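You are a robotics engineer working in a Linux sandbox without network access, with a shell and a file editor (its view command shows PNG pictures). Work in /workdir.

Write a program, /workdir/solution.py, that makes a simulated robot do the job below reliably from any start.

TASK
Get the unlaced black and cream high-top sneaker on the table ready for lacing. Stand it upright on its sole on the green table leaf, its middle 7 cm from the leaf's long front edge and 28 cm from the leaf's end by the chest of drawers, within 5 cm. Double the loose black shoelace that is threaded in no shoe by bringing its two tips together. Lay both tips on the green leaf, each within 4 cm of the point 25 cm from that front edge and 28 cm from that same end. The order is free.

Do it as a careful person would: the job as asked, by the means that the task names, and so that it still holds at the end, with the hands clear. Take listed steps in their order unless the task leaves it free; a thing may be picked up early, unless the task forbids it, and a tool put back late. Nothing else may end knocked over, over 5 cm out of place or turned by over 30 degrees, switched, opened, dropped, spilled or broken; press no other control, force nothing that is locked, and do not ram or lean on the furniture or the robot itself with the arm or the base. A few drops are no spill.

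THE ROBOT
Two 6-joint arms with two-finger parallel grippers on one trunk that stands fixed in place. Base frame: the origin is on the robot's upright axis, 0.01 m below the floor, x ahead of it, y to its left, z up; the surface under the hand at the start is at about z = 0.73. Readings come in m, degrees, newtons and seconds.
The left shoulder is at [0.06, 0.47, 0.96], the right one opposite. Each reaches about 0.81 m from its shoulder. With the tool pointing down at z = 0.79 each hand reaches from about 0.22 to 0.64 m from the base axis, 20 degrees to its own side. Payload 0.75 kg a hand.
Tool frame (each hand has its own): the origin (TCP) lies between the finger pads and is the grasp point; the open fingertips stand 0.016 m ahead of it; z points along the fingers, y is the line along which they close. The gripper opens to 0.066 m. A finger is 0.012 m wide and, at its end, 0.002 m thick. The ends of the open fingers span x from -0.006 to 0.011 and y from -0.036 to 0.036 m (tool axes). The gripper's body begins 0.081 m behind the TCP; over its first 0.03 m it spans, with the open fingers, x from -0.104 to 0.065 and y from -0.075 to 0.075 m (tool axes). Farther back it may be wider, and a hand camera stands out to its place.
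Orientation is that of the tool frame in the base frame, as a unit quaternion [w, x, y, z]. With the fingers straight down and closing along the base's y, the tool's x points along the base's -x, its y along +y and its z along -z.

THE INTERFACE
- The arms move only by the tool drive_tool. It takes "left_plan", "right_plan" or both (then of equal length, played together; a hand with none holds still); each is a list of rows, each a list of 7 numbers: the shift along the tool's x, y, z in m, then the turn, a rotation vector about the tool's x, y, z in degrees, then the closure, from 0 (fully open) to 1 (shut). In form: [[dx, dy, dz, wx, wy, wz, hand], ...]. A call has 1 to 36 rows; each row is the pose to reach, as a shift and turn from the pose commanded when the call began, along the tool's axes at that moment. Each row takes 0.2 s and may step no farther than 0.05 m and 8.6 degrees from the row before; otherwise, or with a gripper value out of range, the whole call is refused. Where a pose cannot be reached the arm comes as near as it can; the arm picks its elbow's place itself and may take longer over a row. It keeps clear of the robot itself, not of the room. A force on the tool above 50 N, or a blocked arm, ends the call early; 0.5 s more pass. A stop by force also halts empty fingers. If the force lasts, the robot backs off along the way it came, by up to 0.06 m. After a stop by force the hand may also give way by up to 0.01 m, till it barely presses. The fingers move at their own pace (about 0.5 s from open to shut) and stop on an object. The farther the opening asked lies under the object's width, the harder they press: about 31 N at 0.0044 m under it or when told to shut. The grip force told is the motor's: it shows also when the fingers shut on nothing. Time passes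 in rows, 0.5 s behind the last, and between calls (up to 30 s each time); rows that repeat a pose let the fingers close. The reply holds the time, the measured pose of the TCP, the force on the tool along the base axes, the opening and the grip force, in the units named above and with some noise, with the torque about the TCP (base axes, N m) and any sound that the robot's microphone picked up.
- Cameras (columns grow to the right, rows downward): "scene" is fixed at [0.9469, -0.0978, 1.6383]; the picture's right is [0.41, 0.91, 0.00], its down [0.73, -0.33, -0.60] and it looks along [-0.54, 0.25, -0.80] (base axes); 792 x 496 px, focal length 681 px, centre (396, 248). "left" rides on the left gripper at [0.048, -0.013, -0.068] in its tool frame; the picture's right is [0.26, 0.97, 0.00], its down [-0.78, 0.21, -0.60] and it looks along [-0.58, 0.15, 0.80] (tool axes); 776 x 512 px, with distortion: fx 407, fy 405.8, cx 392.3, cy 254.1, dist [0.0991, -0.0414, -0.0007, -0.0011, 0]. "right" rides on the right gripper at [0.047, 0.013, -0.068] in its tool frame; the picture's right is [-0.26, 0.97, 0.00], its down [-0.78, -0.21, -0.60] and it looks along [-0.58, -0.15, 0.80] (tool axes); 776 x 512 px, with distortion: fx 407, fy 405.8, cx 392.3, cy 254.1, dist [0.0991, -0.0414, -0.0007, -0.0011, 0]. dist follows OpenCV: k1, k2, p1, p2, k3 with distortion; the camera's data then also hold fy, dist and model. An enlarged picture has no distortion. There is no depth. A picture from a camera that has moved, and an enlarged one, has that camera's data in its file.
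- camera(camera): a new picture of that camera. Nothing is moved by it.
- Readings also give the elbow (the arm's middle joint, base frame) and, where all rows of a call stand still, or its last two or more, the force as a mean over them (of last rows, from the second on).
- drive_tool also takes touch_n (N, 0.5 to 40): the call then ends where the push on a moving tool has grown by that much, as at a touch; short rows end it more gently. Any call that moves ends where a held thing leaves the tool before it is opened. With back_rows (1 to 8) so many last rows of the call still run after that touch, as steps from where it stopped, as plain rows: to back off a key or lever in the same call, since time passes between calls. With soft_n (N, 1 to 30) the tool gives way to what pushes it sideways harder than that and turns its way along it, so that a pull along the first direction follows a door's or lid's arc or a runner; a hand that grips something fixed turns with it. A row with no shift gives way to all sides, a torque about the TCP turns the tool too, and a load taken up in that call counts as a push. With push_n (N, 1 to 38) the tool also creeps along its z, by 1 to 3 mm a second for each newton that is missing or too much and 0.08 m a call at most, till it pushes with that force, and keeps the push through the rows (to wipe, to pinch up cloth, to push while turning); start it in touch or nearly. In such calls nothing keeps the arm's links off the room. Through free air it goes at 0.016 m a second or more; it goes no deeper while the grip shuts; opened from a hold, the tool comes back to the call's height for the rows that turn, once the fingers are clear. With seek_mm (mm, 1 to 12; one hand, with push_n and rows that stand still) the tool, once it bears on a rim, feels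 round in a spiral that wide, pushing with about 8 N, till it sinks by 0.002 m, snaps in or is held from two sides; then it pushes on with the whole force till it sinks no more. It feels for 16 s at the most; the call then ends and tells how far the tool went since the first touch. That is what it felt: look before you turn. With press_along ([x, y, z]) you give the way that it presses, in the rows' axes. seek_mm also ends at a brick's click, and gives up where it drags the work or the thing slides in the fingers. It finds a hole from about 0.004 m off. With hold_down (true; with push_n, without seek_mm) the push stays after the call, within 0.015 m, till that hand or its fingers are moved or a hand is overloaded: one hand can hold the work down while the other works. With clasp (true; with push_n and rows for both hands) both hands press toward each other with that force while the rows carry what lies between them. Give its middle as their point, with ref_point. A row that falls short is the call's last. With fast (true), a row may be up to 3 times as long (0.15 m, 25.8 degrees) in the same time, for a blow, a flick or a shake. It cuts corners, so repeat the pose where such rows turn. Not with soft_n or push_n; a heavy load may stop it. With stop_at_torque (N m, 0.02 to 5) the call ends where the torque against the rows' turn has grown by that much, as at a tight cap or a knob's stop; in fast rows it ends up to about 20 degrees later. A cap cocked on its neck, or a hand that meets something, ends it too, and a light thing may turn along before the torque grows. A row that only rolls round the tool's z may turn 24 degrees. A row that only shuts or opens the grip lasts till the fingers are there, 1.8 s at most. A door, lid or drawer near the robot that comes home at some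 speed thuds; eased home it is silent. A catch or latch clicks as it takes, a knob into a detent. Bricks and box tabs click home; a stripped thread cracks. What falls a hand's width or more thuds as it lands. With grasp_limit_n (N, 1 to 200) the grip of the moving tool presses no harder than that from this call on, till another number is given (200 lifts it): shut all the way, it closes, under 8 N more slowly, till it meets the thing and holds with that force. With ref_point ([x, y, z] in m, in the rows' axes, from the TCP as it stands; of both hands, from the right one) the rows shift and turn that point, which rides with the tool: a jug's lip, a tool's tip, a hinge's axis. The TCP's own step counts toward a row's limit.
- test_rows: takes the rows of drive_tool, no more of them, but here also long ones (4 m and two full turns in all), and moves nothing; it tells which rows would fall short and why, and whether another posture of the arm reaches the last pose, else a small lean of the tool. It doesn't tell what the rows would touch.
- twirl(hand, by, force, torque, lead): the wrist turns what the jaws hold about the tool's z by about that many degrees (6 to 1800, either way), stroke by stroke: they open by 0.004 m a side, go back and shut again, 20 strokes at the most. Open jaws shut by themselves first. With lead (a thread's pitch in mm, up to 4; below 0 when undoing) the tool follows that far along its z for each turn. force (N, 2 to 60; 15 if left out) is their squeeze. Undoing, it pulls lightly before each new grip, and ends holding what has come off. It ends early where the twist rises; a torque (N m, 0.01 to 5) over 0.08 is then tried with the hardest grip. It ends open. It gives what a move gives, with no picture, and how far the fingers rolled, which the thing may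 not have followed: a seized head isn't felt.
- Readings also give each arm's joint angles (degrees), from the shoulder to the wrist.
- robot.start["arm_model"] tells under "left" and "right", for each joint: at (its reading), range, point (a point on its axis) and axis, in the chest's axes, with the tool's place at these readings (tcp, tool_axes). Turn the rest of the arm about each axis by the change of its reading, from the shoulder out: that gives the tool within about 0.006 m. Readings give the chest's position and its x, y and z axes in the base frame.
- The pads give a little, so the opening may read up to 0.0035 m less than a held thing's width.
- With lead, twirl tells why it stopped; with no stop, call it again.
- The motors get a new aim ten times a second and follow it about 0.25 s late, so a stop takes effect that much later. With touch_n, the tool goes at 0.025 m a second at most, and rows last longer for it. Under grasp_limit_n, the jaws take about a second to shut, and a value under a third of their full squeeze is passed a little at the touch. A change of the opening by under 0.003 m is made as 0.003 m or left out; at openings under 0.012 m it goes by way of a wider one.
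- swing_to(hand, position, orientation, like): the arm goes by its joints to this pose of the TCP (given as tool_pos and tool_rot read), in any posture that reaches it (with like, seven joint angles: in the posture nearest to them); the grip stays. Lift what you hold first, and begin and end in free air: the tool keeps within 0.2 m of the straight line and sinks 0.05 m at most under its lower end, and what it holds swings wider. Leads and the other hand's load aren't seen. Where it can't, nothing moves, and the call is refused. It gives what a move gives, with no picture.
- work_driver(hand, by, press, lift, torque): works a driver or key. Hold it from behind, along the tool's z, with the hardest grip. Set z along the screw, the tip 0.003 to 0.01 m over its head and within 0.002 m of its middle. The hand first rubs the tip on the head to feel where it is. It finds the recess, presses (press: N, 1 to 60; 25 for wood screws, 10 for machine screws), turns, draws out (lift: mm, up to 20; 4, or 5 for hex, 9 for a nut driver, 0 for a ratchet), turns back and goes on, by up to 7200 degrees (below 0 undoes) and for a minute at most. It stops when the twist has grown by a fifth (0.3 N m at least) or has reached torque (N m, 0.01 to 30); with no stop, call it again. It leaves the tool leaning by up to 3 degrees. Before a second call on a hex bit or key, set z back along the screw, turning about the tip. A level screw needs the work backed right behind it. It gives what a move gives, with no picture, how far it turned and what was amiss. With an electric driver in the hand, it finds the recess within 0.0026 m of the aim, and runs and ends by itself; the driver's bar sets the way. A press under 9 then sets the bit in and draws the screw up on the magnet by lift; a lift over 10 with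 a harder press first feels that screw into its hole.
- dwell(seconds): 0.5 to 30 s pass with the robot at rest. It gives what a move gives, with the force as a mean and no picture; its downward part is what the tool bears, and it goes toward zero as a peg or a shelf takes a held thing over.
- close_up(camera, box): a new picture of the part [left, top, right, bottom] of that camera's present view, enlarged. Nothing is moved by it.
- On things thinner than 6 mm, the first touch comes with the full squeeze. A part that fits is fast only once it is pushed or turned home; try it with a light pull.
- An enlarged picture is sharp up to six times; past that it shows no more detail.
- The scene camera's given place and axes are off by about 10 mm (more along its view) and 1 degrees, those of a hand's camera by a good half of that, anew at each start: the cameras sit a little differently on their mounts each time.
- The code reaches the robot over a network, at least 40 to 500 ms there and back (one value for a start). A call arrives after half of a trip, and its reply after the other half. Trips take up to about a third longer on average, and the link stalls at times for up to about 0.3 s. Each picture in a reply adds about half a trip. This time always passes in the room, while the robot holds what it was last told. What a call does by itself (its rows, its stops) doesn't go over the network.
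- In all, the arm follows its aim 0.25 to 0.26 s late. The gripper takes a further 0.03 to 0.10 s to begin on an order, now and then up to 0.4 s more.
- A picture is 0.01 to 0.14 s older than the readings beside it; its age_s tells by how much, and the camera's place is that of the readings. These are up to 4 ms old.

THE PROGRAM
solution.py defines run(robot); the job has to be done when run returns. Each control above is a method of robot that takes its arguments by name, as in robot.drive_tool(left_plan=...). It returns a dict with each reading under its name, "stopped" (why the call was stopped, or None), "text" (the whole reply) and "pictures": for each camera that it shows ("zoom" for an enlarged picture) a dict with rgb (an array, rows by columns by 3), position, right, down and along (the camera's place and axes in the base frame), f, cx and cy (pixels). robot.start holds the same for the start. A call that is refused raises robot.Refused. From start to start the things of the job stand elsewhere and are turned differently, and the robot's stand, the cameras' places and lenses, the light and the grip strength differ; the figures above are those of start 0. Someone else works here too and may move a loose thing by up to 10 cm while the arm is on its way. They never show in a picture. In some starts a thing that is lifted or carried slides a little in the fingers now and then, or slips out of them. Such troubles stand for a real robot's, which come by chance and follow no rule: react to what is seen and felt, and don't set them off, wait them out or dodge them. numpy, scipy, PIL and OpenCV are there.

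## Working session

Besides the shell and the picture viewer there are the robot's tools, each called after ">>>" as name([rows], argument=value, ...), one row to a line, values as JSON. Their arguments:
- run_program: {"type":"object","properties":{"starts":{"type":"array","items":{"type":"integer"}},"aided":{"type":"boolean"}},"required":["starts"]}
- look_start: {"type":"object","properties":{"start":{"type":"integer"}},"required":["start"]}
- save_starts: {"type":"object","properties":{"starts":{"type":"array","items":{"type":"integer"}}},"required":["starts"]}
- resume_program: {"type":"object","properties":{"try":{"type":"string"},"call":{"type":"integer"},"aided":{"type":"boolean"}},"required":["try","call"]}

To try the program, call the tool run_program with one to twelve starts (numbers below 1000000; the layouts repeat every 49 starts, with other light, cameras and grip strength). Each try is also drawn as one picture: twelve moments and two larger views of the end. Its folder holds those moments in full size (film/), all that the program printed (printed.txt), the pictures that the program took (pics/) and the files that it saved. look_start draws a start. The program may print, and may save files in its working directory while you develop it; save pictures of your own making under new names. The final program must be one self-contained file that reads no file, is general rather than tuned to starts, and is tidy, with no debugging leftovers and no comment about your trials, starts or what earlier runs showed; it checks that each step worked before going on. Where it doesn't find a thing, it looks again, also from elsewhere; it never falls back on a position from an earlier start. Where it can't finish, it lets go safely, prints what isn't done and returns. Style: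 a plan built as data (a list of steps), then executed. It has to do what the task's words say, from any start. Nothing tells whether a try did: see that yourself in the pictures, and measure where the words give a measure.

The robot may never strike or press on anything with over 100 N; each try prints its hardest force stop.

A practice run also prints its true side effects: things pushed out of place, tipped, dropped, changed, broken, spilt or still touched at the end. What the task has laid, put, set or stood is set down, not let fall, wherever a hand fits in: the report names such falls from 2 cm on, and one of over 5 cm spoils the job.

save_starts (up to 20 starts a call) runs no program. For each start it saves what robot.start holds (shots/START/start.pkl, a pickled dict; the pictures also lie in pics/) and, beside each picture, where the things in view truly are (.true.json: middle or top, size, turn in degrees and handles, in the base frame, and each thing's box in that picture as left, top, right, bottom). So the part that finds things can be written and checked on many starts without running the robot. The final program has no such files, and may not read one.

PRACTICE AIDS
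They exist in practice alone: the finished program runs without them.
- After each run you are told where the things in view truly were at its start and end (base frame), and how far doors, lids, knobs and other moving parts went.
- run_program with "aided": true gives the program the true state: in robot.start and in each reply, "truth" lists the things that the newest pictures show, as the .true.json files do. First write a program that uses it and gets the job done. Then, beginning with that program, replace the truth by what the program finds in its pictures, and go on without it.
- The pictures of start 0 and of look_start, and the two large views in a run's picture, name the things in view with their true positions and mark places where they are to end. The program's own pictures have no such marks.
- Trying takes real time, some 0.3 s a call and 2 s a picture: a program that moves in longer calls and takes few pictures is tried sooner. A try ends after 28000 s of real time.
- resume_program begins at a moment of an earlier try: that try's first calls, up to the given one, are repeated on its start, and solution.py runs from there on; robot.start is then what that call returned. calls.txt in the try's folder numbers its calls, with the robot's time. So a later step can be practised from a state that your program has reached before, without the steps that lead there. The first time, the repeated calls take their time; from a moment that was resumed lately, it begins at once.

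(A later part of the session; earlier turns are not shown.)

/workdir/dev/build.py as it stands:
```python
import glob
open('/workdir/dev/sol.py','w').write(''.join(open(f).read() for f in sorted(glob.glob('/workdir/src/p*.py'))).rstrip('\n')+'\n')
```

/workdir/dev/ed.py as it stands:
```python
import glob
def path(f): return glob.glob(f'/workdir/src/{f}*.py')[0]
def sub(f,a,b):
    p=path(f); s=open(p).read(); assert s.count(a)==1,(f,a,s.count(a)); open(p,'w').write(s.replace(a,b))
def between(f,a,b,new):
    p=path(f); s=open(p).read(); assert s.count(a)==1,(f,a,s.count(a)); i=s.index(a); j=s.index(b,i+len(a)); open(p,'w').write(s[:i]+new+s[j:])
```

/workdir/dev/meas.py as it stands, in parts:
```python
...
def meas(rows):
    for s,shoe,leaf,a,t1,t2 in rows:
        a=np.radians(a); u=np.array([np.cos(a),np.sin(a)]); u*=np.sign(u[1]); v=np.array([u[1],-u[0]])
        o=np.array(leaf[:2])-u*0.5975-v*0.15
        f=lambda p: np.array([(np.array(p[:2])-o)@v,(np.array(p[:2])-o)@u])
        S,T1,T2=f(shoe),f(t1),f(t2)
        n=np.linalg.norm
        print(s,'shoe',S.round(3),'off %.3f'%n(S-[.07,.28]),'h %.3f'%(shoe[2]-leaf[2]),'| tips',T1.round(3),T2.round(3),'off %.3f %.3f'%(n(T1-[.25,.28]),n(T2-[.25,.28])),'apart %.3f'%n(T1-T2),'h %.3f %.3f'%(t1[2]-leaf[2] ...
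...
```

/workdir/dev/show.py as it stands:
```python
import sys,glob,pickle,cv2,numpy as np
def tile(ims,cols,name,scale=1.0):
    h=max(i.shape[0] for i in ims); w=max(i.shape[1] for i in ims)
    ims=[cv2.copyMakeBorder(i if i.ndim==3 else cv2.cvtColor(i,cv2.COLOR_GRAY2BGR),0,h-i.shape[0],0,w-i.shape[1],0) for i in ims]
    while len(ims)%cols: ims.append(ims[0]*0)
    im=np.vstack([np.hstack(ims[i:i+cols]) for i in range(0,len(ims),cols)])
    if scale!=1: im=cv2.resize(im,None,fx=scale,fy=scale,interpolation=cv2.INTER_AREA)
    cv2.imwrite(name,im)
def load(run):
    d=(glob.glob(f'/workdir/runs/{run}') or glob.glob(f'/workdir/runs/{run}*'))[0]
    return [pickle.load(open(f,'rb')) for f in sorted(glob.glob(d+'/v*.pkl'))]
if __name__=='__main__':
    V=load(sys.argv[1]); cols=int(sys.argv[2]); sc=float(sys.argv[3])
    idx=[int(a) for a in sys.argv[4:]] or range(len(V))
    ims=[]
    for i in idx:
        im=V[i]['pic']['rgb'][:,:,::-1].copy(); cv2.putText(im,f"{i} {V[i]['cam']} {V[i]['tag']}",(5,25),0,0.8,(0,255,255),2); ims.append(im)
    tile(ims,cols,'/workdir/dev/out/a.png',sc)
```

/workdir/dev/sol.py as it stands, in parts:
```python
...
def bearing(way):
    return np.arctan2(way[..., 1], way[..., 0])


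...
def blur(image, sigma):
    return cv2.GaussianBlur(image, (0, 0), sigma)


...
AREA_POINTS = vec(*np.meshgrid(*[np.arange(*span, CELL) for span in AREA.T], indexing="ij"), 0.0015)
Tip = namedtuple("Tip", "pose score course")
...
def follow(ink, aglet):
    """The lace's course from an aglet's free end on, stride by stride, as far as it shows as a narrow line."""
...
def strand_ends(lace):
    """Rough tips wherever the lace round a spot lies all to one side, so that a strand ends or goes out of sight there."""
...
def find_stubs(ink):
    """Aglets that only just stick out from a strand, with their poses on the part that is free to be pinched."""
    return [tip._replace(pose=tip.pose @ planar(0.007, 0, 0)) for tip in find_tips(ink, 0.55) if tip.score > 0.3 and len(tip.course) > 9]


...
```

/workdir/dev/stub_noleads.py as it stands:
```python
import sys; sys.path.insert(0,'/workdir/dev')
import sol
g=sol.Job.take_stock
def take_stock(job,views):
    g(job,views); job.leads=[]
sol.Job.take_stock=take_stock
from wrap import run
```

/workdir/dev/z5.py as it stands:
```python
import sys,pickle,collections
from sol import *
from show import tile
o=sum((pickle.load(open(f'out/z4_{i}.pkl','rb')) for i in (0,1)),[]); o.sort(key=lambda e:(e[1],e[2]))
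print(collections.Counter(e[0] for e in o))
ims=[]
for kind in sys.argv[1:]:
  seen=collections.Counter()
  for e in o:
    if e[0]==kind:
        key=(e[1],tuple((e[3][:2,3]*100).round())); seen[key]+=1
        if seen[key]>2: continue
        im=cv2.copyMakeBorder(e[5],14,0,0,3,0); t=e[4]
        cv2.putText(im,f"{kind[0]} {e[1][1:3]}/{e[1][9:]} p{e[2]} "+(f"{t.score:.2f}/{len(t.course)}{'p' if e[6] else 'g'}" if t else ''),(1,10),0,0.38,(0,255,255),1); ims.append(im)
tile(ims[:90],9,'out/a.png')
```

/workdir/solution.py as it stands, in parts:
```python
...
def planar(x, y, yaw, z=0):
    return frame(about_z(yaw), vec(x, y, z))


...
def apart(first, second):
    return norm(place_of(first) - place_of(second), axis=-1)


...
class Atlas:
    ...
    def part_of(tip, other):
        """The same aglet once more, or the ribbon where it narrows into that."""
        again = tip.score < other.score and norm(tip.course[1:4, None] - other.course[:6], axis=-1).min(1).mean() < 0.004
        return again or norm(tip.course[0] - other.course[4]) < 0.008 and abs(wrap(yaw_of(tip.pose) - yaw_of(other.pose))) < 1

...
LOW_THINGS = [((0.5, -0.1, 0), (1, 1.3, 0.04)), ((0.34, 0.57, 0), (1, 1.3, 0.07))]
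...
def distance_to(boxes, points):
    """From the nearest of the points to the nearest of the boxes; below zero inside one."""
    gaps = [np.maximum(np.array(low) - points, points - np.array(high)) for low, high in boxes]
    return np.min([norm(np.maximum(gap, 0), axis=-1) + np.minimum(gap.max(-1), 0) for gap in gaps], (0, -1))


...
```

View /workdir/dev/out/a.png

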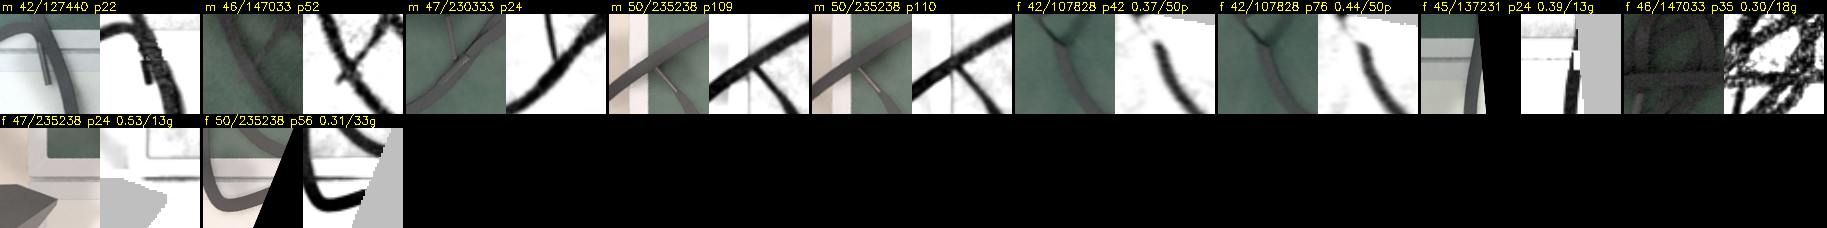

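```bash
cd /workdir/dev; cat > /tmp/e.py <<'E'
from ed import sub,between
sub('p3','''        seam = len(tip.course) < 8 and abs(tip.course[:5, 0] - 0.3).max() < 0.009
        return (tip.score > 0.12 and not seam and distance_to(LOW_THINGS, tip.course[:1]) > 0
                and not any(part_of(tip, other) for other in tips))
''','''        return (tip.score > 0.12 and (len(tip.course) > 7 or not along_seam(tip)) and distance_to(LOW_THINGS, tip.course[:1]) > 0
                and not any(part_of(tip, other) for other in tips))
''')
sub('p3','''def find_tips(ink, room=1.0):''','''def along_seam(tip):
    return abs(tip.course[:5, 0] - 0.3).max() < 0.009


def same_aglet(tip, other):
    """Two sightings at one place. They may differ more along the aglet, of which sometimes only a part shows."""
    between = inv(tip.pose) @ other.pose
    return np.hypot(between[0, 3] * (1 - between[0, 0] ** 2 / 2), between[1, 3]) < 0.01


def find_tips(ink, room=1.0):''')
sub('p3','''    return [tip._replace(pose=tip.pose @ planar(0.007, 0, 0)) for tip in find_tips(ink, 0.55) if tip.score > 0.3 and len(tip.course) > 9]
''','''    for tip in find_tips(ink, 0.55):
        if tip.score > 0.35 and len(tip.course) > 9 and not along_seam(tip):
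            yield tip._replace(pose=tip.pose @ planar(0.007, 0, 0))
''')
sub('p6','return any(apart(tip.pose, other.pose) < 0.01 for other in self.laid)','return any(same_aglet(tip, other) for other in self.laid)')
E
PYTHONPATH=. python3 /tmp/e.py; python3 build.py; export OMP_NUM_THREADS=1; (python3 z4.py 0 & python3 z4.py 1; wait); python3 z5.py miss false; cp stub_noleads.py ../solution.py
```

```text
Counter({'hit': 504, 'miss': 5, 'false': 4})
```

View /workdir/dev/out/a.png

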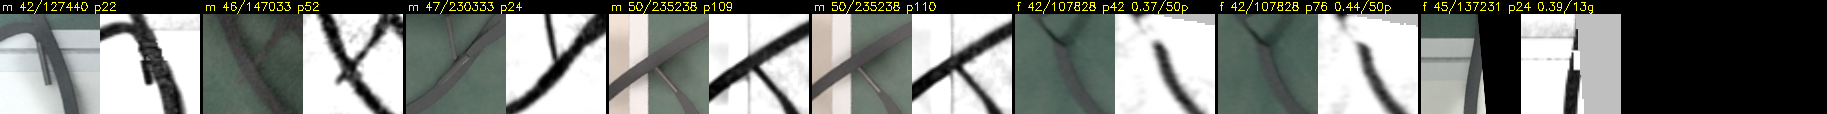

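```bash
cd /workdir/dev; cat > /tmp/e.py <<'E'
from ed import sub,between
between('p3','def strand_ends(lace):','def along_bar','''def likely_ends(lace):
    """Places all along the lace to look for a tip at. First come those that have the lace all to one side of them."""
    mass = blur(lace, 15)
    on_strand = (lace > 0.5) & (mass > 0.05)
    spots = AREA_POINTS[on_strand]
    outward = spots - blur(lace[..., None] * AREA_POINTS, 15)[on_strand] / mass[on_strand, None]
    scores = norm(outward, axis=1) * (distance_to(LOW_THINGS, spots[:, None]) > 0.01)
    while scores.any():
        best = scores.argmax()
        pose = planar(*spots[best, :2], bearing(outward[best]))
        scores[norm(spots - spots[best], axis=1) < 0.07] = 0
        yield Tip(pose, 0.0, follow(lace, pose))


''')
sub('p6','self.leads += islice(strand_ends(self.lace), 5)','self.leads += likely_ends(self.lace)')
sub('p0','from itertools import cycle, islice, product','from itertools import cycle, product')
E
PYTHONPATH=. python3 /tmp/e.py; python3 build.py; python3 -c "
from sol import *
print(list(likely_ends(np.zeros(AREA_POINTS.shape[:2],np.float32))), list(find_stubs(np.zeros(AREA_POINTS.shape[:2],np.float32))), list(find_stubs(np.full(AREA_POINTS.shape[:2],np.nan,np.float32))))"; cat ../solution.py
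```

```text
[] [] []
import sys; sys.path.insert(0,'/workdir/dev')
import sol
g=sol.Job.take_stock
def take_stock(job,views):
    g(job,views); job.leads=[]
sol.Job.take_stock=take_stock
from wrap import run
```

>>> run_program(starts=[225404,235238,127440], aided=true)

```text
start 225404: the program ran to its end; ended at 726 s after 319 calls; force stops 0; side effects: none; picture: runs/051_start225404/film.png
truly, at the start (base frame, m): high-top sneaker middle [0.55, -0.131, 0.789], turned 93.0 degrees; table front leaf top [0.371, 0.324, 0.714], turned -94.0 degrees; lace tip middle [0.378, 0.23, 0.715], turned -72.0 degrees; lace tip middle [0.369, -0.251, 0.715], turned -50.0 degrees; shoelace middle [0.386, 0.04, 0.715]; left-foot high-top tongue middle [0.55, -0.127, 0.802], turned to -0.6 degrees (shut -14.0, open 5.0); brass wire brush middle [0.654, 0.306, 0.718], turned 4.0 degrees; brass wire brush middle [0.652, 0.324, 0.727], turned 7.0 degrees; steel wire brush middle [0.655, 0.341, 0.718], turned 6.0 degrees; scrubbing brush middle [0.654, 0.367, 0.731], turned 5.0 degrees; toothbrush middle [0.635, 0.415, 0.752], turned 6.0 degrees
truly, at the end (base frame, m): high-top sneaker middle [0.277, 0.002, 0.789], turned 74.0 degrees; table front leaf top [0.371, 0.324, 0.714], turned -94.0 degrees; lace tip middle [0.432, 0.001, 0.718], turned -88.0 degrees; lace tip middle [0.449, -0.013, 0.716], turned 39.0 degrees
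truly, parts that move: left-foot high-top tongue turns from -14 (shut) to 5 (open) degrees: -0.6 at the start, -1.2 to -0.6 on the way, -1.2 at the end; small spray bottle trigger turns from 0 (shut) to 20 (open) degrees: -0 at the start, -0 to -0 on the way, -0 at the end
Done.

start 235238: the program ran to its end; ended at 730 s after 327 calls; force stops 0; side effects: none; picture: runs/051_start235238/film.png
truly, at the start (base frame, m): high-top sneaker middle [0.592, -0.107, 0.796], turned 84.0 degrees; table front leaf top [0.358, 0.306, 0.72], turned -92.0 degrees; lace tip middle [0.424, 0.209, 0.722], turned -69.0 degrees; lace tip middle [0.439, -0.262, 0.721], turned -139.0 degrees; left-foot high-top tongue middle [0.592, -0.104, 0.809], turned to -0.6 degrees (shut -14.0, open 5.0); shoelace middle [0.429, -0.007, 0.722]
truly, at the end (base frame, m): high-top sneaker middle [0.291, -0.011, 0.796], turned 80.0 degrees; table front leaf top [0.358, 0.306, 0.72], turned -92.0 degrees; lace tip middle [0.462, -0.005, 0.724], turned -68.0 degrees; lace tip middle [0.444, -0.005, 0.725], turned 45.0 degrees
truly, parts that move: left-foot high-top tongue turns from -14 (shut) to 5 (open) degrees: -0.6 at the start, -1 to -0.6 on the way, -1 at the end
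lay the other tip beside it: the aglet is not between the fi
Done.

start 127440: the program ran to its end; ended at 651 s after 298 calls; force stops 0; side effects: none; picture: runs/051_start127440/film.png
truly, at the start (base frame, m): high-top sneaker middle [0.589, -0.099, 0.795], turned 88.0 degrees; table front leaf top [0.372, 0.313, 0.72], turned -93.0 degrees; lace tip middle [0.441, 0.093, 0.721], turned 24.0 degrees; lace tip middle [0.408, -0.166, 0.721], turned 132.0 degrees; left-foot high-top tongue middle [0.59, -0.095, 0.808], turned to -0.6 degrees (shut -14.0, open 5.0); shoelace middle [0.645, 0.063, 0.728]
truly, at the end (base frame, m): high-top sneaker middle [0.263, 0.008, 0.795], turned -100.0 degrees; table front leaf top [0.372, 0.313, 0.72], turned -93.0 degrees; lace tip middle [0.449, 0.005, 0.721], turned 148.0 degrees; lace tip middle [0.455, -0.019, 0.721], turned 131.0 degrees
truly, parts that move: left-foot high-top tongue turns from -14 (shut) to 5 (open) degrees: -0.6 at the start, -2.1 to -0.6 on the way, -2.1 at the end
Done.
```

```bash
cd /workdir; cp dev/sol.py solution.py; cp -r src dev/src_v9; python3 -m pyflakes solution.py 2>&1 | head; python3 - <<'E'
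import random
random.seed(5)
rest=[l for l in range(49) if l not in (33,9,40,6,18,14,43,19,0,32,10,24)]; random.shuffle(rest)
s=[49*random.randrange(9000+i*250,9250+i*250)+l for i,l in enumerate(rest)]
for i in range(0,37,12): print(s[i:i+12])
E
```

```text
python3.13: No module named pyflakes
[453042, 455320, 476468, 479829, 493655, 506205, 526567, 529227, 545777, 562270, 572011, 583638]
[590595, 602507, 624265, 636873, 645632, 651701, 673634, 685879, 697208, 703077, 714241, 723006]
[739550, 752460, 761562, 783468, 785851, 799579, 809312, 824888, 836812, 855493, 865091, 877130]
[882023]
```

>>> run_program(starts=[453042,455320,476468,479829,493655,506205,526567,529227,545777,562270,572011,583638])

```text
start 453042: the program ran to its end; ended at 394 s after 209 calls; force stops 0; side effects: none; picture: runs/052_start453042/film.png
truly, at the start (base frame, m): high-top sneaker middle [0.574, -0.218, 0.789], turned -93.0 degrees; table front leaf top [0.402, 0.284, 0.713], turned -95.0 degrees; lace tip middle [0.518, 0.132, 0.714], turned 44.0 degrees; lace tip middle [0.464, -0.268, 0.714], turned 103.0 degrees; left-foot high-top tongue middle [0.574, -0.221, 0.802], turned to -0.6 degrees (shut -14.0, open 5.0); shoelace middle [0.659, 0.01, 0.715]
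truly, at the end (base frame, m): high-top sneaker middle [0.302, -0.028, 0.789], turned -97.0 degrees; table front leaf top [0.402, 0.284, 0.713], turned -95.0 degrees; lace tip middle [0.487, -0.022, 0.714], turned 147.0 degrees; lace tip middle [0.476, -0.05, 0.718], turned -113.0 degrees
truly, parts that move: left-foot high-top tongue turns from -14 (shut) to 5 (open) degrees: -0.6 at the start, -2 to -0.6 on the way, -2 at the end
Done.

start 455320: the program ran to its end; ended at 369 s after 203 calls; force stops 0; side effects: none; picture: runs/052_start455320/film.png
truly, at the start (base frame, m): high-top sneaker middle [0.518, 0.032, 0.804], turned -129.0 degrees; table front leaf top [0.373, 0.333, 0.728], turned -91.0 degrees; lace tip middle [0.403, 0.327, 0.73], turned 34.0 degrees; lace tip middle [0.475, -0.186, 0.73], turned 172.0 degrees; left-foot high-top tongue middle [0.515, 0.03, 0.817], turned to -0.6 degrees (shut -14.0, open 5.0); shoelace middle [0.664, 0.105, 0.73]; brass wire brush middle [0.657, 0.33, 0.733], turned 7.0 degrees; brass wire brush middle [0.654, 0.348, 0.742], turned 9.0 degrees; steel wire brush middle [0.657, 0.364, 0.733], turned 8.0 degrees; scrubbing brush middle [0.654, 0.39, 0.746], turned 8.0 degrees; toothbrush middle [0.632, 0.438, 0.767], turned 9.0 degrees
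truly, at the end (base frame, m): high-top sneaker middle [0.287, 0.02, 0.804], turned 92.0 degrees; table front leaf top [0.373, 0.333, 0.728], turned -91.0 degrees; lace tip middle [0.482, 0.027, 0.73], turned 148.0 degrees; lace tip middle [0.469, 0.004, 0.73], turned 115.0 degrees
truly, parts that move: left-foot high-top tongue turns from -14 (shut) to 5 (open) degrees: -0.6 at the start, -2 to -0.6 on the way, -2 at the end
Done.

start 476468: the program ran to its end; ended at 753 s after 430 calls; force stops 0; side effects: none; picture: runs/052_start476468/film.png
truly, at the start (base frame, m): high-top sneaker middle [0.533, 0.041, 0.801], turned 97.0 degrees; table front leaf top [0.285, 0.347, 0.726], turned -86.0 degrees; lace tip middle [0.332, 0.28, 0.727], turned -38.0 degrees; lace tip middle [0.468, -0.173, 0.727], turned 39.0 degrees; left-foot high-top tongue middle [0.533, 0.044, 0.814], turned to -0.6 degrees (shut -14.0, open 5.0); shoelace middle [0.613, 0.139, 0.727]; brass wire brush middle [0.569, 0.369, 0.73], turned 12.0 degrees; brass wire brush middle [0.564, 0.387, 0.739], turned 15.0 degrees
truly, at the end (base frame, m): high-top sneaker middle [0.254, 0.018, 0.801], turned 85.0 degrees; table front leaf top [0.285, 0.347, 0.726], turned -86.0 degrees; lace tip middle [0.41, 0.047, 0.727], turned 17.0 degrees; lace tip middle [0.395, 0.034, 0.727], turned -8.0 degrees
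truly, parts that move: left-foot high-top tongue turns from -14 (shut) to 5 (open) degrees: -0.6 at the start, -1.8 to -0.6 on the way, -1.8 at the end
lay the other tip beside it: the aglet is not between the fingers
Done.

start 479829: the program ran to its end; ended at 277 s after 158 calls; force stops 0; side effects: none; picture: runs/052_start479829/film.png
truly, at the start (base frame, m): high-top sneaker middle [0.5, 0.032, 0.8], turned -85.0 degrees; table front leaf top [0.309, 0.345, 0.724], turned -91.0 degrees; lace tip middle [0.43, 0.185, 0.726], turned -150.0 degrees; lace tip middle [0.43, -0.239, 0.726], turned -157.0 degrees; left-foot high-top tongue middle [0.5, 0.028, 0.813], turned to -0.6 degrees (shut -14.0, open 5.0); brass wire brush middle [0.59, 0.358, 0.738], turned 9.0 degrees; brass wire brush middle [0.593, 0.34, 0.729], turned 7.0 degrees; steel wire brush middle [0.592, 0.374, 0.729], turned 8.0 degrees; scrubbing brush middle [0.59, 0.401, 0.742], turned 8.0 degrees; toothbrush middle [0.569, 0.448, 0.763], turned 8.0 degrees; shoelace middle [0.642, 0.086, 0.726]; plastic tub middle [0.595, 0.485, 0.747], turned -88.0 degrees; tin lid middle [0.7, -0.045, 0.73], turned -91.0 degrees; tin lid middle [0.721, -0.182, 0.739], turned -111.0 degrees; shoe wax tin middle [0.721, -0.182, 0.733], turned -111.0 degrees; shoe wax tin middle [0.706, 0.038, 0.733], turned -81.0 degrees
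truly, at the end (base frame, m): high-top sneaker middle [0.245, 0.039, 0.8], turned -86.0 degrees; table front leaf top [0.309, 0.345, 0.724], turned -91.0 degrees; lace tip middle [0.399, 0.034, 0.726], turned -126.0 degrees; lace tip middle [0.416, 0.026, 0.726], turned 115.0 degrees
truly, parts that move: left-foot high-top tongue turns from -14 (shut) to 5 (open) degrees: -0.6 at the start, -1.2 to -0.6 on the way, -1.2 at the end
Done.

start 493655: the program ran to its end; ended at 350 s after 210 calls; force stops 0; side effects: none; picture: runs/052_start493655/film.png
truly, at the start (base frame, m): high-top sneaker middle [0.595, 0.098, 0.798], turned 85.0 degrees; table front leaf top [0.32, 0.344, 0.722], turned -86.0 degrees; lace tip middle [0.396, 0.306, 0.724], turned 50.0 degrees; lace tip middle [0.362, -0.2, 0.724], turned -179.0 degrees; left-foot high-top tongue middle [0.595, 0.102, 0.811], turned to -0.5 degrees (shut -14.0, open 5.0); shoelace middle [0.619, 0.123, 0.724]; brass wire brush middle [0.598, 0.382, 0.736], turned 14.0 degrees; brass wire brush middle [0.603, 0.364, 0.727], turned 12.0 degrees; steel wire brush middle [0.6, 0.399, 0.727], turned 13.0 degrees; scrubbing brush middle [0.595, 0.425, 0.74], turned 13.0 degrees; toothbrush middle [0.569, 0.47, 0.761], turned 13.0 degrees; plastic tub middle [0.592, 0.509, 0.745], turned -83.0 degrees; shoe wax tin middle [0.744, 0.074, 0.731], turned -76.0 degrees
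truly, at the end (base frame, m): high-top sneaker middle [0.264, 0.022, 0.798], turned -88.0 degrees; table front leaf top [0.32, 0.344, 0.722], turned -86.0 degrees; lace tip middle [0.443, 0.046, 0.724], turned -178.0 degrees; lace tip middle [0.443, 0.023, 0.724], turned 104.0 degrees
truly, parts that move: left-foot high-top tongue turns from -14 (shut) to 5 (open) degrees: -0.5 at the start, -1.7 to -0.5 on the way, -1.7 at the end
Done.

start 506205: the program ran to its end; ended at 398 s after 199 calls; force stops 0; side effects: none; picture: runs/052_start506205/film.png
truly, at the start (base frame, m): high-top sneaker middle [0.554, 0.085, 0.804], turned -126.0 degrees; table front leaf top [0.348, 0.38, 0.729], turned -89.0 degrees; lace tip middle [0.433, -0.096, 0.73], turned -150.0 degrees; brass wire brush middle [0.628, 0.402, 0.742], turned 11.0 degrees; brass wire brush middle [0.632, 0.384, 0.733], turned 9.0 degrees; scrubbing brush middle [0.627, 0.445, 0.746], turned 10.0 degrees; steel wire brush middle [0.63, 0.418, 0.733], turned 10.0 degrees; toothbrush middle [0.604, 0.491, 0.767], turned 10.0 degrees; left-foot high-top tongue middle [0.552, 0.082, 0.817], turned to -0.6 degrees (shut -14.0, open 5.0); plastic tub middle [0.629, 0.529, 0.751], turned -86.0 degrees; shoelace middle [0.664, 0.144, 0.73]; plastic tub middle [0.813, 0.426, 0.751], turned -84.0 degrees; shoe wax tin middle [0.755, 0.086, 0.737], turned -79.0 degrees; plastic tub middle [0.806, 0.547, 0.751], turned -87.0 degrees
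truly, at the end (base frame, m): high-top sneaker middle [0.277, 0.06, 0.804], turned 89.0 degrees; table front leaf top [0.348, 0.38, 0.729], turned -89.0 degrees; lace tip middle [0.463, 0.079, 0.73], turned -130.0 degrees; lace tip middle [0.449, 0.058, 0.73], turned 149.0 degrees; left-foot high-top tongue middle [0.277, 0.063, 0.816], turned to -2.1 degrees (shut -14.0, open 5.0)
truly, parts that move: left-foot high-top tongue turns from -14 (shut) to 5 (open) degrees: -0.6 at the start, -2.1 to -0.6 on the way, -2.1 at the end; carton lid turns from 0 (shut) to 150 (open) degrees: -0 at the start, -0 to -0 on the way, -0 at the end
Done.

start 526567: the program ran to its end; ended at 384 s after 216 calls; force stops 0; side effects: none; picture: runs/052_start526567/film.png
truly, at the start (base frame, m): high-top sneaker middle [0.568, -0.056, 0.796], turned 54.0 degrees; table front leaf top [0.388, 0.318, 0.72], turned -95.0 degrees; lace tip middle [0.497, 0.237, 0.721], turned 103.0 degrees; lace tip middle [0.458, -0.23, 0.721], turned -69.0 degrees; left-foot high-top tongue middle [0.57, -0.053, 0.809], turned to -0.6 degrees (shut -14.0, open 5.0)
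truly, at the end (base frame, m): high-top sneaker middle [0.277, 0.009, 0.796], turned 87.0 degrees; table front leaf top [0.388, 0.318, 0.72], turned -95.0 degrees; lace tip middle [0.458, 0.005, 0.721], turned -152.0 degrees; lace tip middle [0.463, -0.015, 0.721], turned 170.0 degrees
truly, parts that move: left-foot high-top tongue turns from -14 (shut) to 5 (open) degrees: -0.6 at the start, -2.3 to -0.6 on the way, -2.3 at the end
Done.

start 529227: the program ran to its end; ended at 608 s after 331 calls; force stops 0; side effects: high-top sneaker was let fall 2 cm into its place; picture: runs/052_start529227/film.png
truly, at the start (base frame, m): high-top sneaker middle [0.54, -0.025, 0.799], turned -74.0 degrees; table front leaf top [0.351, 0.378, 0.723], turned -93.0 degrees; lace tip middle [0.425, 0.329, 0.725], turned -73.0 degrees; shoe dryer door middle [0.632, -0.635, 0.891], turned to 0.0 degrees (shut 0.0, open 110.0); dryer start button middle [0.631, -0.807, 0.896], slid to -0.0 (shut 0.0, open 0.004); shoelace middle [0.625, 0.127, 0.734]; left-foot high-top tongue middle [0.541, -0.029, 0.812], turned to -0.6 degrees (shut -14.0, open 5.0); brass wire brush middle [0.632, 0.384, 0.737], turned 8.0 degrees; brass wire brush middle [0.635, 0.365, 0.728], turned 5.0 degrees; scrubbing brush middle [0.633, 0.426, 0.741], turned 6.0 degrees; steel wire brush middle [0.635, 0.4, 0.728], turned 7.0 degrees; toothbrush middle [0.613, 0.474, 0.762], turned 7.0 degrees; plastic tub middle [0.64, 0.511, 0.746], turned -89.0 degrees; shoe wax tin middle [0.741, 0.061, 0.732], turned -83.0 degrees
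truly, at the end (base frame, m): high-top sneaker middle [0.264, 0.069, 0.799], turned 86.0 degrees; table front leaf top [0.351, 0.378, 0.723], turned -93.0 degrees; lace tip middle [0.441, 0.075, 0.725], turned -46.0 degrees; lace tip middle [0.433, 0.047, 0.725], turned -170.0 degrees; left-foot high-top tongue middle [0.264, 0.07, 0.808], turned to -3.7 degrees (shut -14.0, open 5.0)
truly, parts that move: shoe dryer door turns from 0 (shut) to 110 (open) degrees: 0 at the start, 0 to 0 on the way, 0 at the end; dryer start button slides from 0 (shut) to 4 (open) mm: -0 at the start, -0 to -0 on the way, -0 at the end; left-foot high-top tongue turns from -14 (shut) to 5 (open) degrees: -0.6 at the start, -4.1 to -0.6 on the way, -3.7 at the end
stand the sneaker at its place: the right hand was stopped: stopped in row 6 (right hand): the held thing left the tool; the commanded pose is now the measured one
stand the sneaker at its place: the right hand was stopped: stopped in row 1 (right hand): the held thing left the tool; the commanded pose is now the measured one
Done.

start 545777: the program ran to its end; ended at 335 s after 189 calls; force stops 0; side effects: none; picture: runs/052_start545777/film.png
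truly, at the start (base frame, m): high-top sneaker middle [0.575, -0.157, 0.803], turned 92.0 degrees; table front leaf top [0.335, 0.334, 0.727], turned -86.0 degrees; lace tip middle [0.379, 0.251, 0.729], turned 71.0 degrees; lace tip middle [0.479, -0.21, 0.729], turned 180.0 degrees; left-foot high-top tongue middle [0.575, -0.153, 0.816], turned to -0.5 degrees (shut -14.0, open 5.0); shoelace middle [0.656, 0.11, 0.729]; brass wire brush middle [0.618, 0.354, 0.732], turned 12.0 degrees; brass wire brush middle [0.614, 0.372, 0.741], turned 14.0 degrees; steel wire brush middle [0.615, 0.388, 0.732], turned 13.0 degrees; scrubbing brush middle [0.61, 0.414, 0.745], turned 13.0 degrees; shoe wax tin middle [0.759, 0.064, 0.736], turned -76.0 degrees; toothbrush middle [0.585, 0.459, 0.766], turned 13.0 degrees; tin lid middle [0.76, -0.019, 0.733], turned -86.0 degrees
truly, at the end (base frame, m): high-top sneaker middle [0.304, 0.014, 0.803], turned 78.0 degrees; table front leaf top [0.335, 0.334, 0.727], turned -86.0 degrees; lace tip middle [0.457, 0.043, 0.729], turned 179.0 degrees; lace tip middle [0.456, 0.022, 0.729], turned 117.0 degrees
truly, parts that move: left-foot high-top tongue turns from -14 (shut) to 5 (open) degrees: -0.5 at the start, -1.5 to -0.5 on the way, -1.5 at the end; shoe dryer door turns from 0 (shut) to 110 (open) degrees: 0 at the start, 0 to 0 on the way, 0 at the end
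stand the sneaker at its place: a finger landed on the sneaker
Done.

start 562270: the program ran to its end; ended at 518 s after 292 calls; force stops 0; side effects: none; picture: runs/052_start562270/film.png
truly, at the start (base frame, m): high-top sneaker middle [0.527, -0.065, 0.794], turned 81.0 degrees; table front leaf top [0.383, 0.334, 0.718], turned -96.0 degrees; lace tip middle [0.483, 0.207, 0.72], turned 48.0 degrees; lace tip middle [0.373, -0.226, 0.72], turned -162.0 degrees; left-foot high-top tongue middle [0.527, -0.061, 0.807], turned to -0.6 degrees (shut -14.0, open 5.0); shoelace middle [0.649, 0.048, 0.72]; brass wire brush middle [0.664, 0.324, 0.732], turned 5.0 degrees; brass wire brush middle [0.665, 0.306, 0.723], turned 2.0 degrees; tin lid middle [0.743, -0.086, 0.724], turned -96.0 degrees; steel wire brush middle [0.668, 0.34, 0.723], turned 4.0 degrees; scrubbing brush middle [0.667, 0.367, 0.736], turned 3.0 degrees; tin lid middle [0.753, -0.224, 0.733], turned -116.0 degrees; shoe wax tin middle [0.753, -0.224, 0.727], turned -116.0 degrees; toothbrush middle [0.65, 0.416, 0.757], turned 4.0 degrees
truly, at the end (base frame, m): high-top sneaker middle [0.282, 0.031, 0.794], turned 82.0 degrees; table front leaf top [0.383, 0.334, 0.718], turned -96.0 degrees; lace tip middle [0.462, 0.016, 0.722], turned 153.0 degrees; lace tip middle [0.455, 0.013, 0.72], turned 100.0 degrees
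truly, parts that move: left-foot high-top tongue turns from -14 (shut) to 5 (open) degrees: -0.6 at the start, -3.2 to -0.6 on the way, -3.2 at the end
stand the sneaker at its place: the right hand was stopped: stopped in row 1 (right hand): the held thing left the tool; the commanded pose is now the measured one
Done.

start 572011: the program ran to its end; ended at 345 s after 198 calls; force stops 0; side effects: none; picture: runs/052_start572011/film.png
truly, at the start (base frame, m): high-top sneaker middle [0.509, -0.151, 0.8], turned 44.0 degrees; table front leaf top [0.363, 0.283, 0.724], turned -96.0 degrees; lace tip middle [0.459, 0.057, 0.726], turned 52.0 degrees; lace tip middle [0.359, -0.284, 0.726], turned 95.0 degrees; left-foot high-top tongue middle [0.511, -0.148, 0.813], turned to -0.6 degrees (shut -14.0, open 5.0); shoelace middle [0.638, -0.027, 0.726]; tin lid middle [0.735, -0.274, 0.739], turned -116.0 degrees; shoe dryer door middle [0.591, -0.743, 0.892], turned to 0.0 degrees (shut 0.0, open 110.0); shoe wax tin middle [0.735, -0.274, 0.733], turned -116.0 degrees
truly, at the end (base frame, m): high-top sneaker middle [0.257, -0.02, 0.8], turned 84.0 degrees; table front leaf top [0.363, 0.283, 0.724], turned -96.0 degrees; lace tip middle [0.436, -0.029, 0.726], turned 123.0 degrees; lace tip middle [0.423, -0.039, 0.726], turned 42.0 degrees
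truly, parts that move: left-foot high-top tongue turns from -14 (shut) to 5 (open) degrees: -0.6 at the start, -2 to -0.6 on the way, -2 at the end; shoe dryer door turns from 0 (shut) to 110 (open) degrees: 0 at the start, 0 to 0 on the way, 0 at the end
stand the sneaker at its place: it slid in the fingers
Done.

start 583638: the program ran to its end; ended at 420 s after 204 calls; force stops 0; side effects: none; picture: runs/052_start583638/film.png
truly, at the start (base frame, m): high-top sneaker middle [0.512, -0.044, 0.794], turned 176.0 degrees; table front leaf top [0.348, 0.325, 0.718], turned -88.0 degrees; lace tip middle [0.51, 0.149, 0.72], turned 133.0 degrees; lace tip middle [0.509, -0.163, 0.72], turned 2.0 degrees; left-foot high-top tongue middle [0.508, -0.043, 0.807], turned to -0.6 degrees (shut -14.0, open 5.0)
truly, at the end (base frame, m): high-top sneaker middle [0.285, 0.004, 0.794], turned -90.0 degrees; table front leaf top [0.348, 0.325, 0.718], turned -88.0 degrees; lace tip middle [0.459, 0.017, 0.72], turned -172.0 degrees; lace tip middle [0.465, 0.008, 0.72], turned -164.0 degrees
truly, parts that move: left-foot high-top tongue turns from -14 (shut) to 5 (open) degrees: -0.6 at the start, -1.4 to -0 on the way, -0.9 at the end
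Done.
```

```bash
cd /workdir/dev; python3 - <<'E'
from meas import meas
meas([
(453042,[0.302,-0.028,0.789],[0.402,0.284,0.713],-95,[0.487,-0.022,0.714],[0.476,-0.05,0.718]),
(455320,[0.287,0.02,0.804],[0.373,0.333,0.728],-91,[0.482,0.027,0.73],[0.469,0.004,0.73]),
(476468,[0.254,0.018,0.801],[0.285,0.347,0.726],-86,[0.41,0.047,0.727],[0.395,0.034,0.727]),
(479829,[0.245,0.039,0.8],[0.309,0.345,0.724],-91,[0.399,0.034,0.726],[0.416,0.026,0.726]),
(493655,[0.264,0.022,0.798],[0.32,0.344,0.722],-86,[0.443,0.046,0.724],[0.443,0.023,0.724]),
(506205,[0.277,0.06,0.804],[0.348,0.38,0.729],-89,[0.463,0.079,0.73],[0.449,0.058,0.73]),
(526567,[0.277,0.009,0.796],[0.388,0.318,0.72],-95,[0.458,0.005,0.721],[0.463,-0.015,0.721]),
(529227,[0.264,0.069,0.799],[0.351,0.378,0.723],-93,[0.441,0.075,0.725],[0.433,0.047,0.725]),
(545777,[0.304,0.014,0.803],[0.335,0.334,0.727],-86,[0.457,0.043,0.729],[0.456,0.022,0.729]),
(562270,[0.282,0.031,0.794],[0.383,0.334,0.718],-96,[0.462,0.016,0.722],[0.455,0.013,0.72]),
(572011,[0.257,-0.02,0.8],[0.363,0.283,0.724],-96,[0.436,-0.029,0.726],[0.423,-0.039,0.726]),
(583638,[0.285,0.004,0.794],[0.348,0.325,0.718],-88,[0.459,0.017,0.72],[0.465,0.008,0.72]),
])
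import glob,cv2
from show import tile
ims=[]
for d in sorted(glob.glob('/workdir/runs/052_*')):
    im=cv2.imread(d+'/film.png')[600:1000,0:640].copy(); cv2.putText(im,d[-6:],(5,25),0,0.8,(0,255,255),2); ims.append(im)
tile(ims,3,'out/a.png',0.85)
E
```

```text
453042 shoe [0.078 0.278] off 0.008 h 0.076 | tips [0.261 0.3  ] [0.253 0.271] off 0.023 0.009 apart 0.030 h 0.001 0.005
455320 shoe [0.069 0.283] off 0.003 h 0.076 | tips [0.264 0.293] [0.252 0.27 ] off 0.020 0.010 apart 0.026 h 0.002 0.002
476468 shoe [0.096 0.271] off 0.027 h 0.075 | tips [0.254 0.29 ] [0.238 0.278] off 0.010 0.012 apart 0.020 h 0.001 0.001
479829 shoe [0.091 0.29 ] off 0.024 h 0.076 | tips [0.245 0.288] [0.263 0.28 ] off 0.009 0.013 apart 0.019 h 0.002 0.002
493655 shoe [0.072 0.28 ] off 0.002 h 0.076 | tips [0.252 0.292] [0.25  0.269] off 0.012 0.011 apart 0.023 h 0.002 0.002
506205 shoe [0.073 0.279] off 0.004 h 0.075 | tips [0.26  0.295] [0.245 0.274] off 0.017 0.008 apart 0.025 h 0.001 0.001
526567 shoe [0.066 0.28 ] off 0.004 h 0.076 | tips [0.247 0.292] [0.254 0.272] off 0.012 0.009 apart 0.021 h 0.001 0.001
529227 shoe [0.079 0.284] off 0.010 h 0.076 | tips [0.256 0.3  ] [0.249 0.271] off 0.020 0.009 apart 0.029 h 0.002 0.002
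545777 shoe [0.097 0.28 ] off 0.027 h 0.076 | tips [0.251 0.299] [0.249 0.278] off 0.019 0.002 apart 0.021 h 0.002 0.002
562270 shoe [0.081 0.286] off 0.013 h 0.076 | tips [0.262 0.289] [0.255 0.286] off 0.015 0.008 apart 0.008 h 0.004 0.002
572011 shoe [0.076 0.285] off 0.008 h 0.076 | tips [0.255 0.295] [0.243 0.284] off 0.016 0.008 apart 0.016 h 0.002 0.002
583638 shoe [0.076 0.279] off 0.006 h 0.076 | tips [0.25  0.286] [0.256 0.277] off 0.006 0.007 apart 0.011 h 0.002 0.002
```

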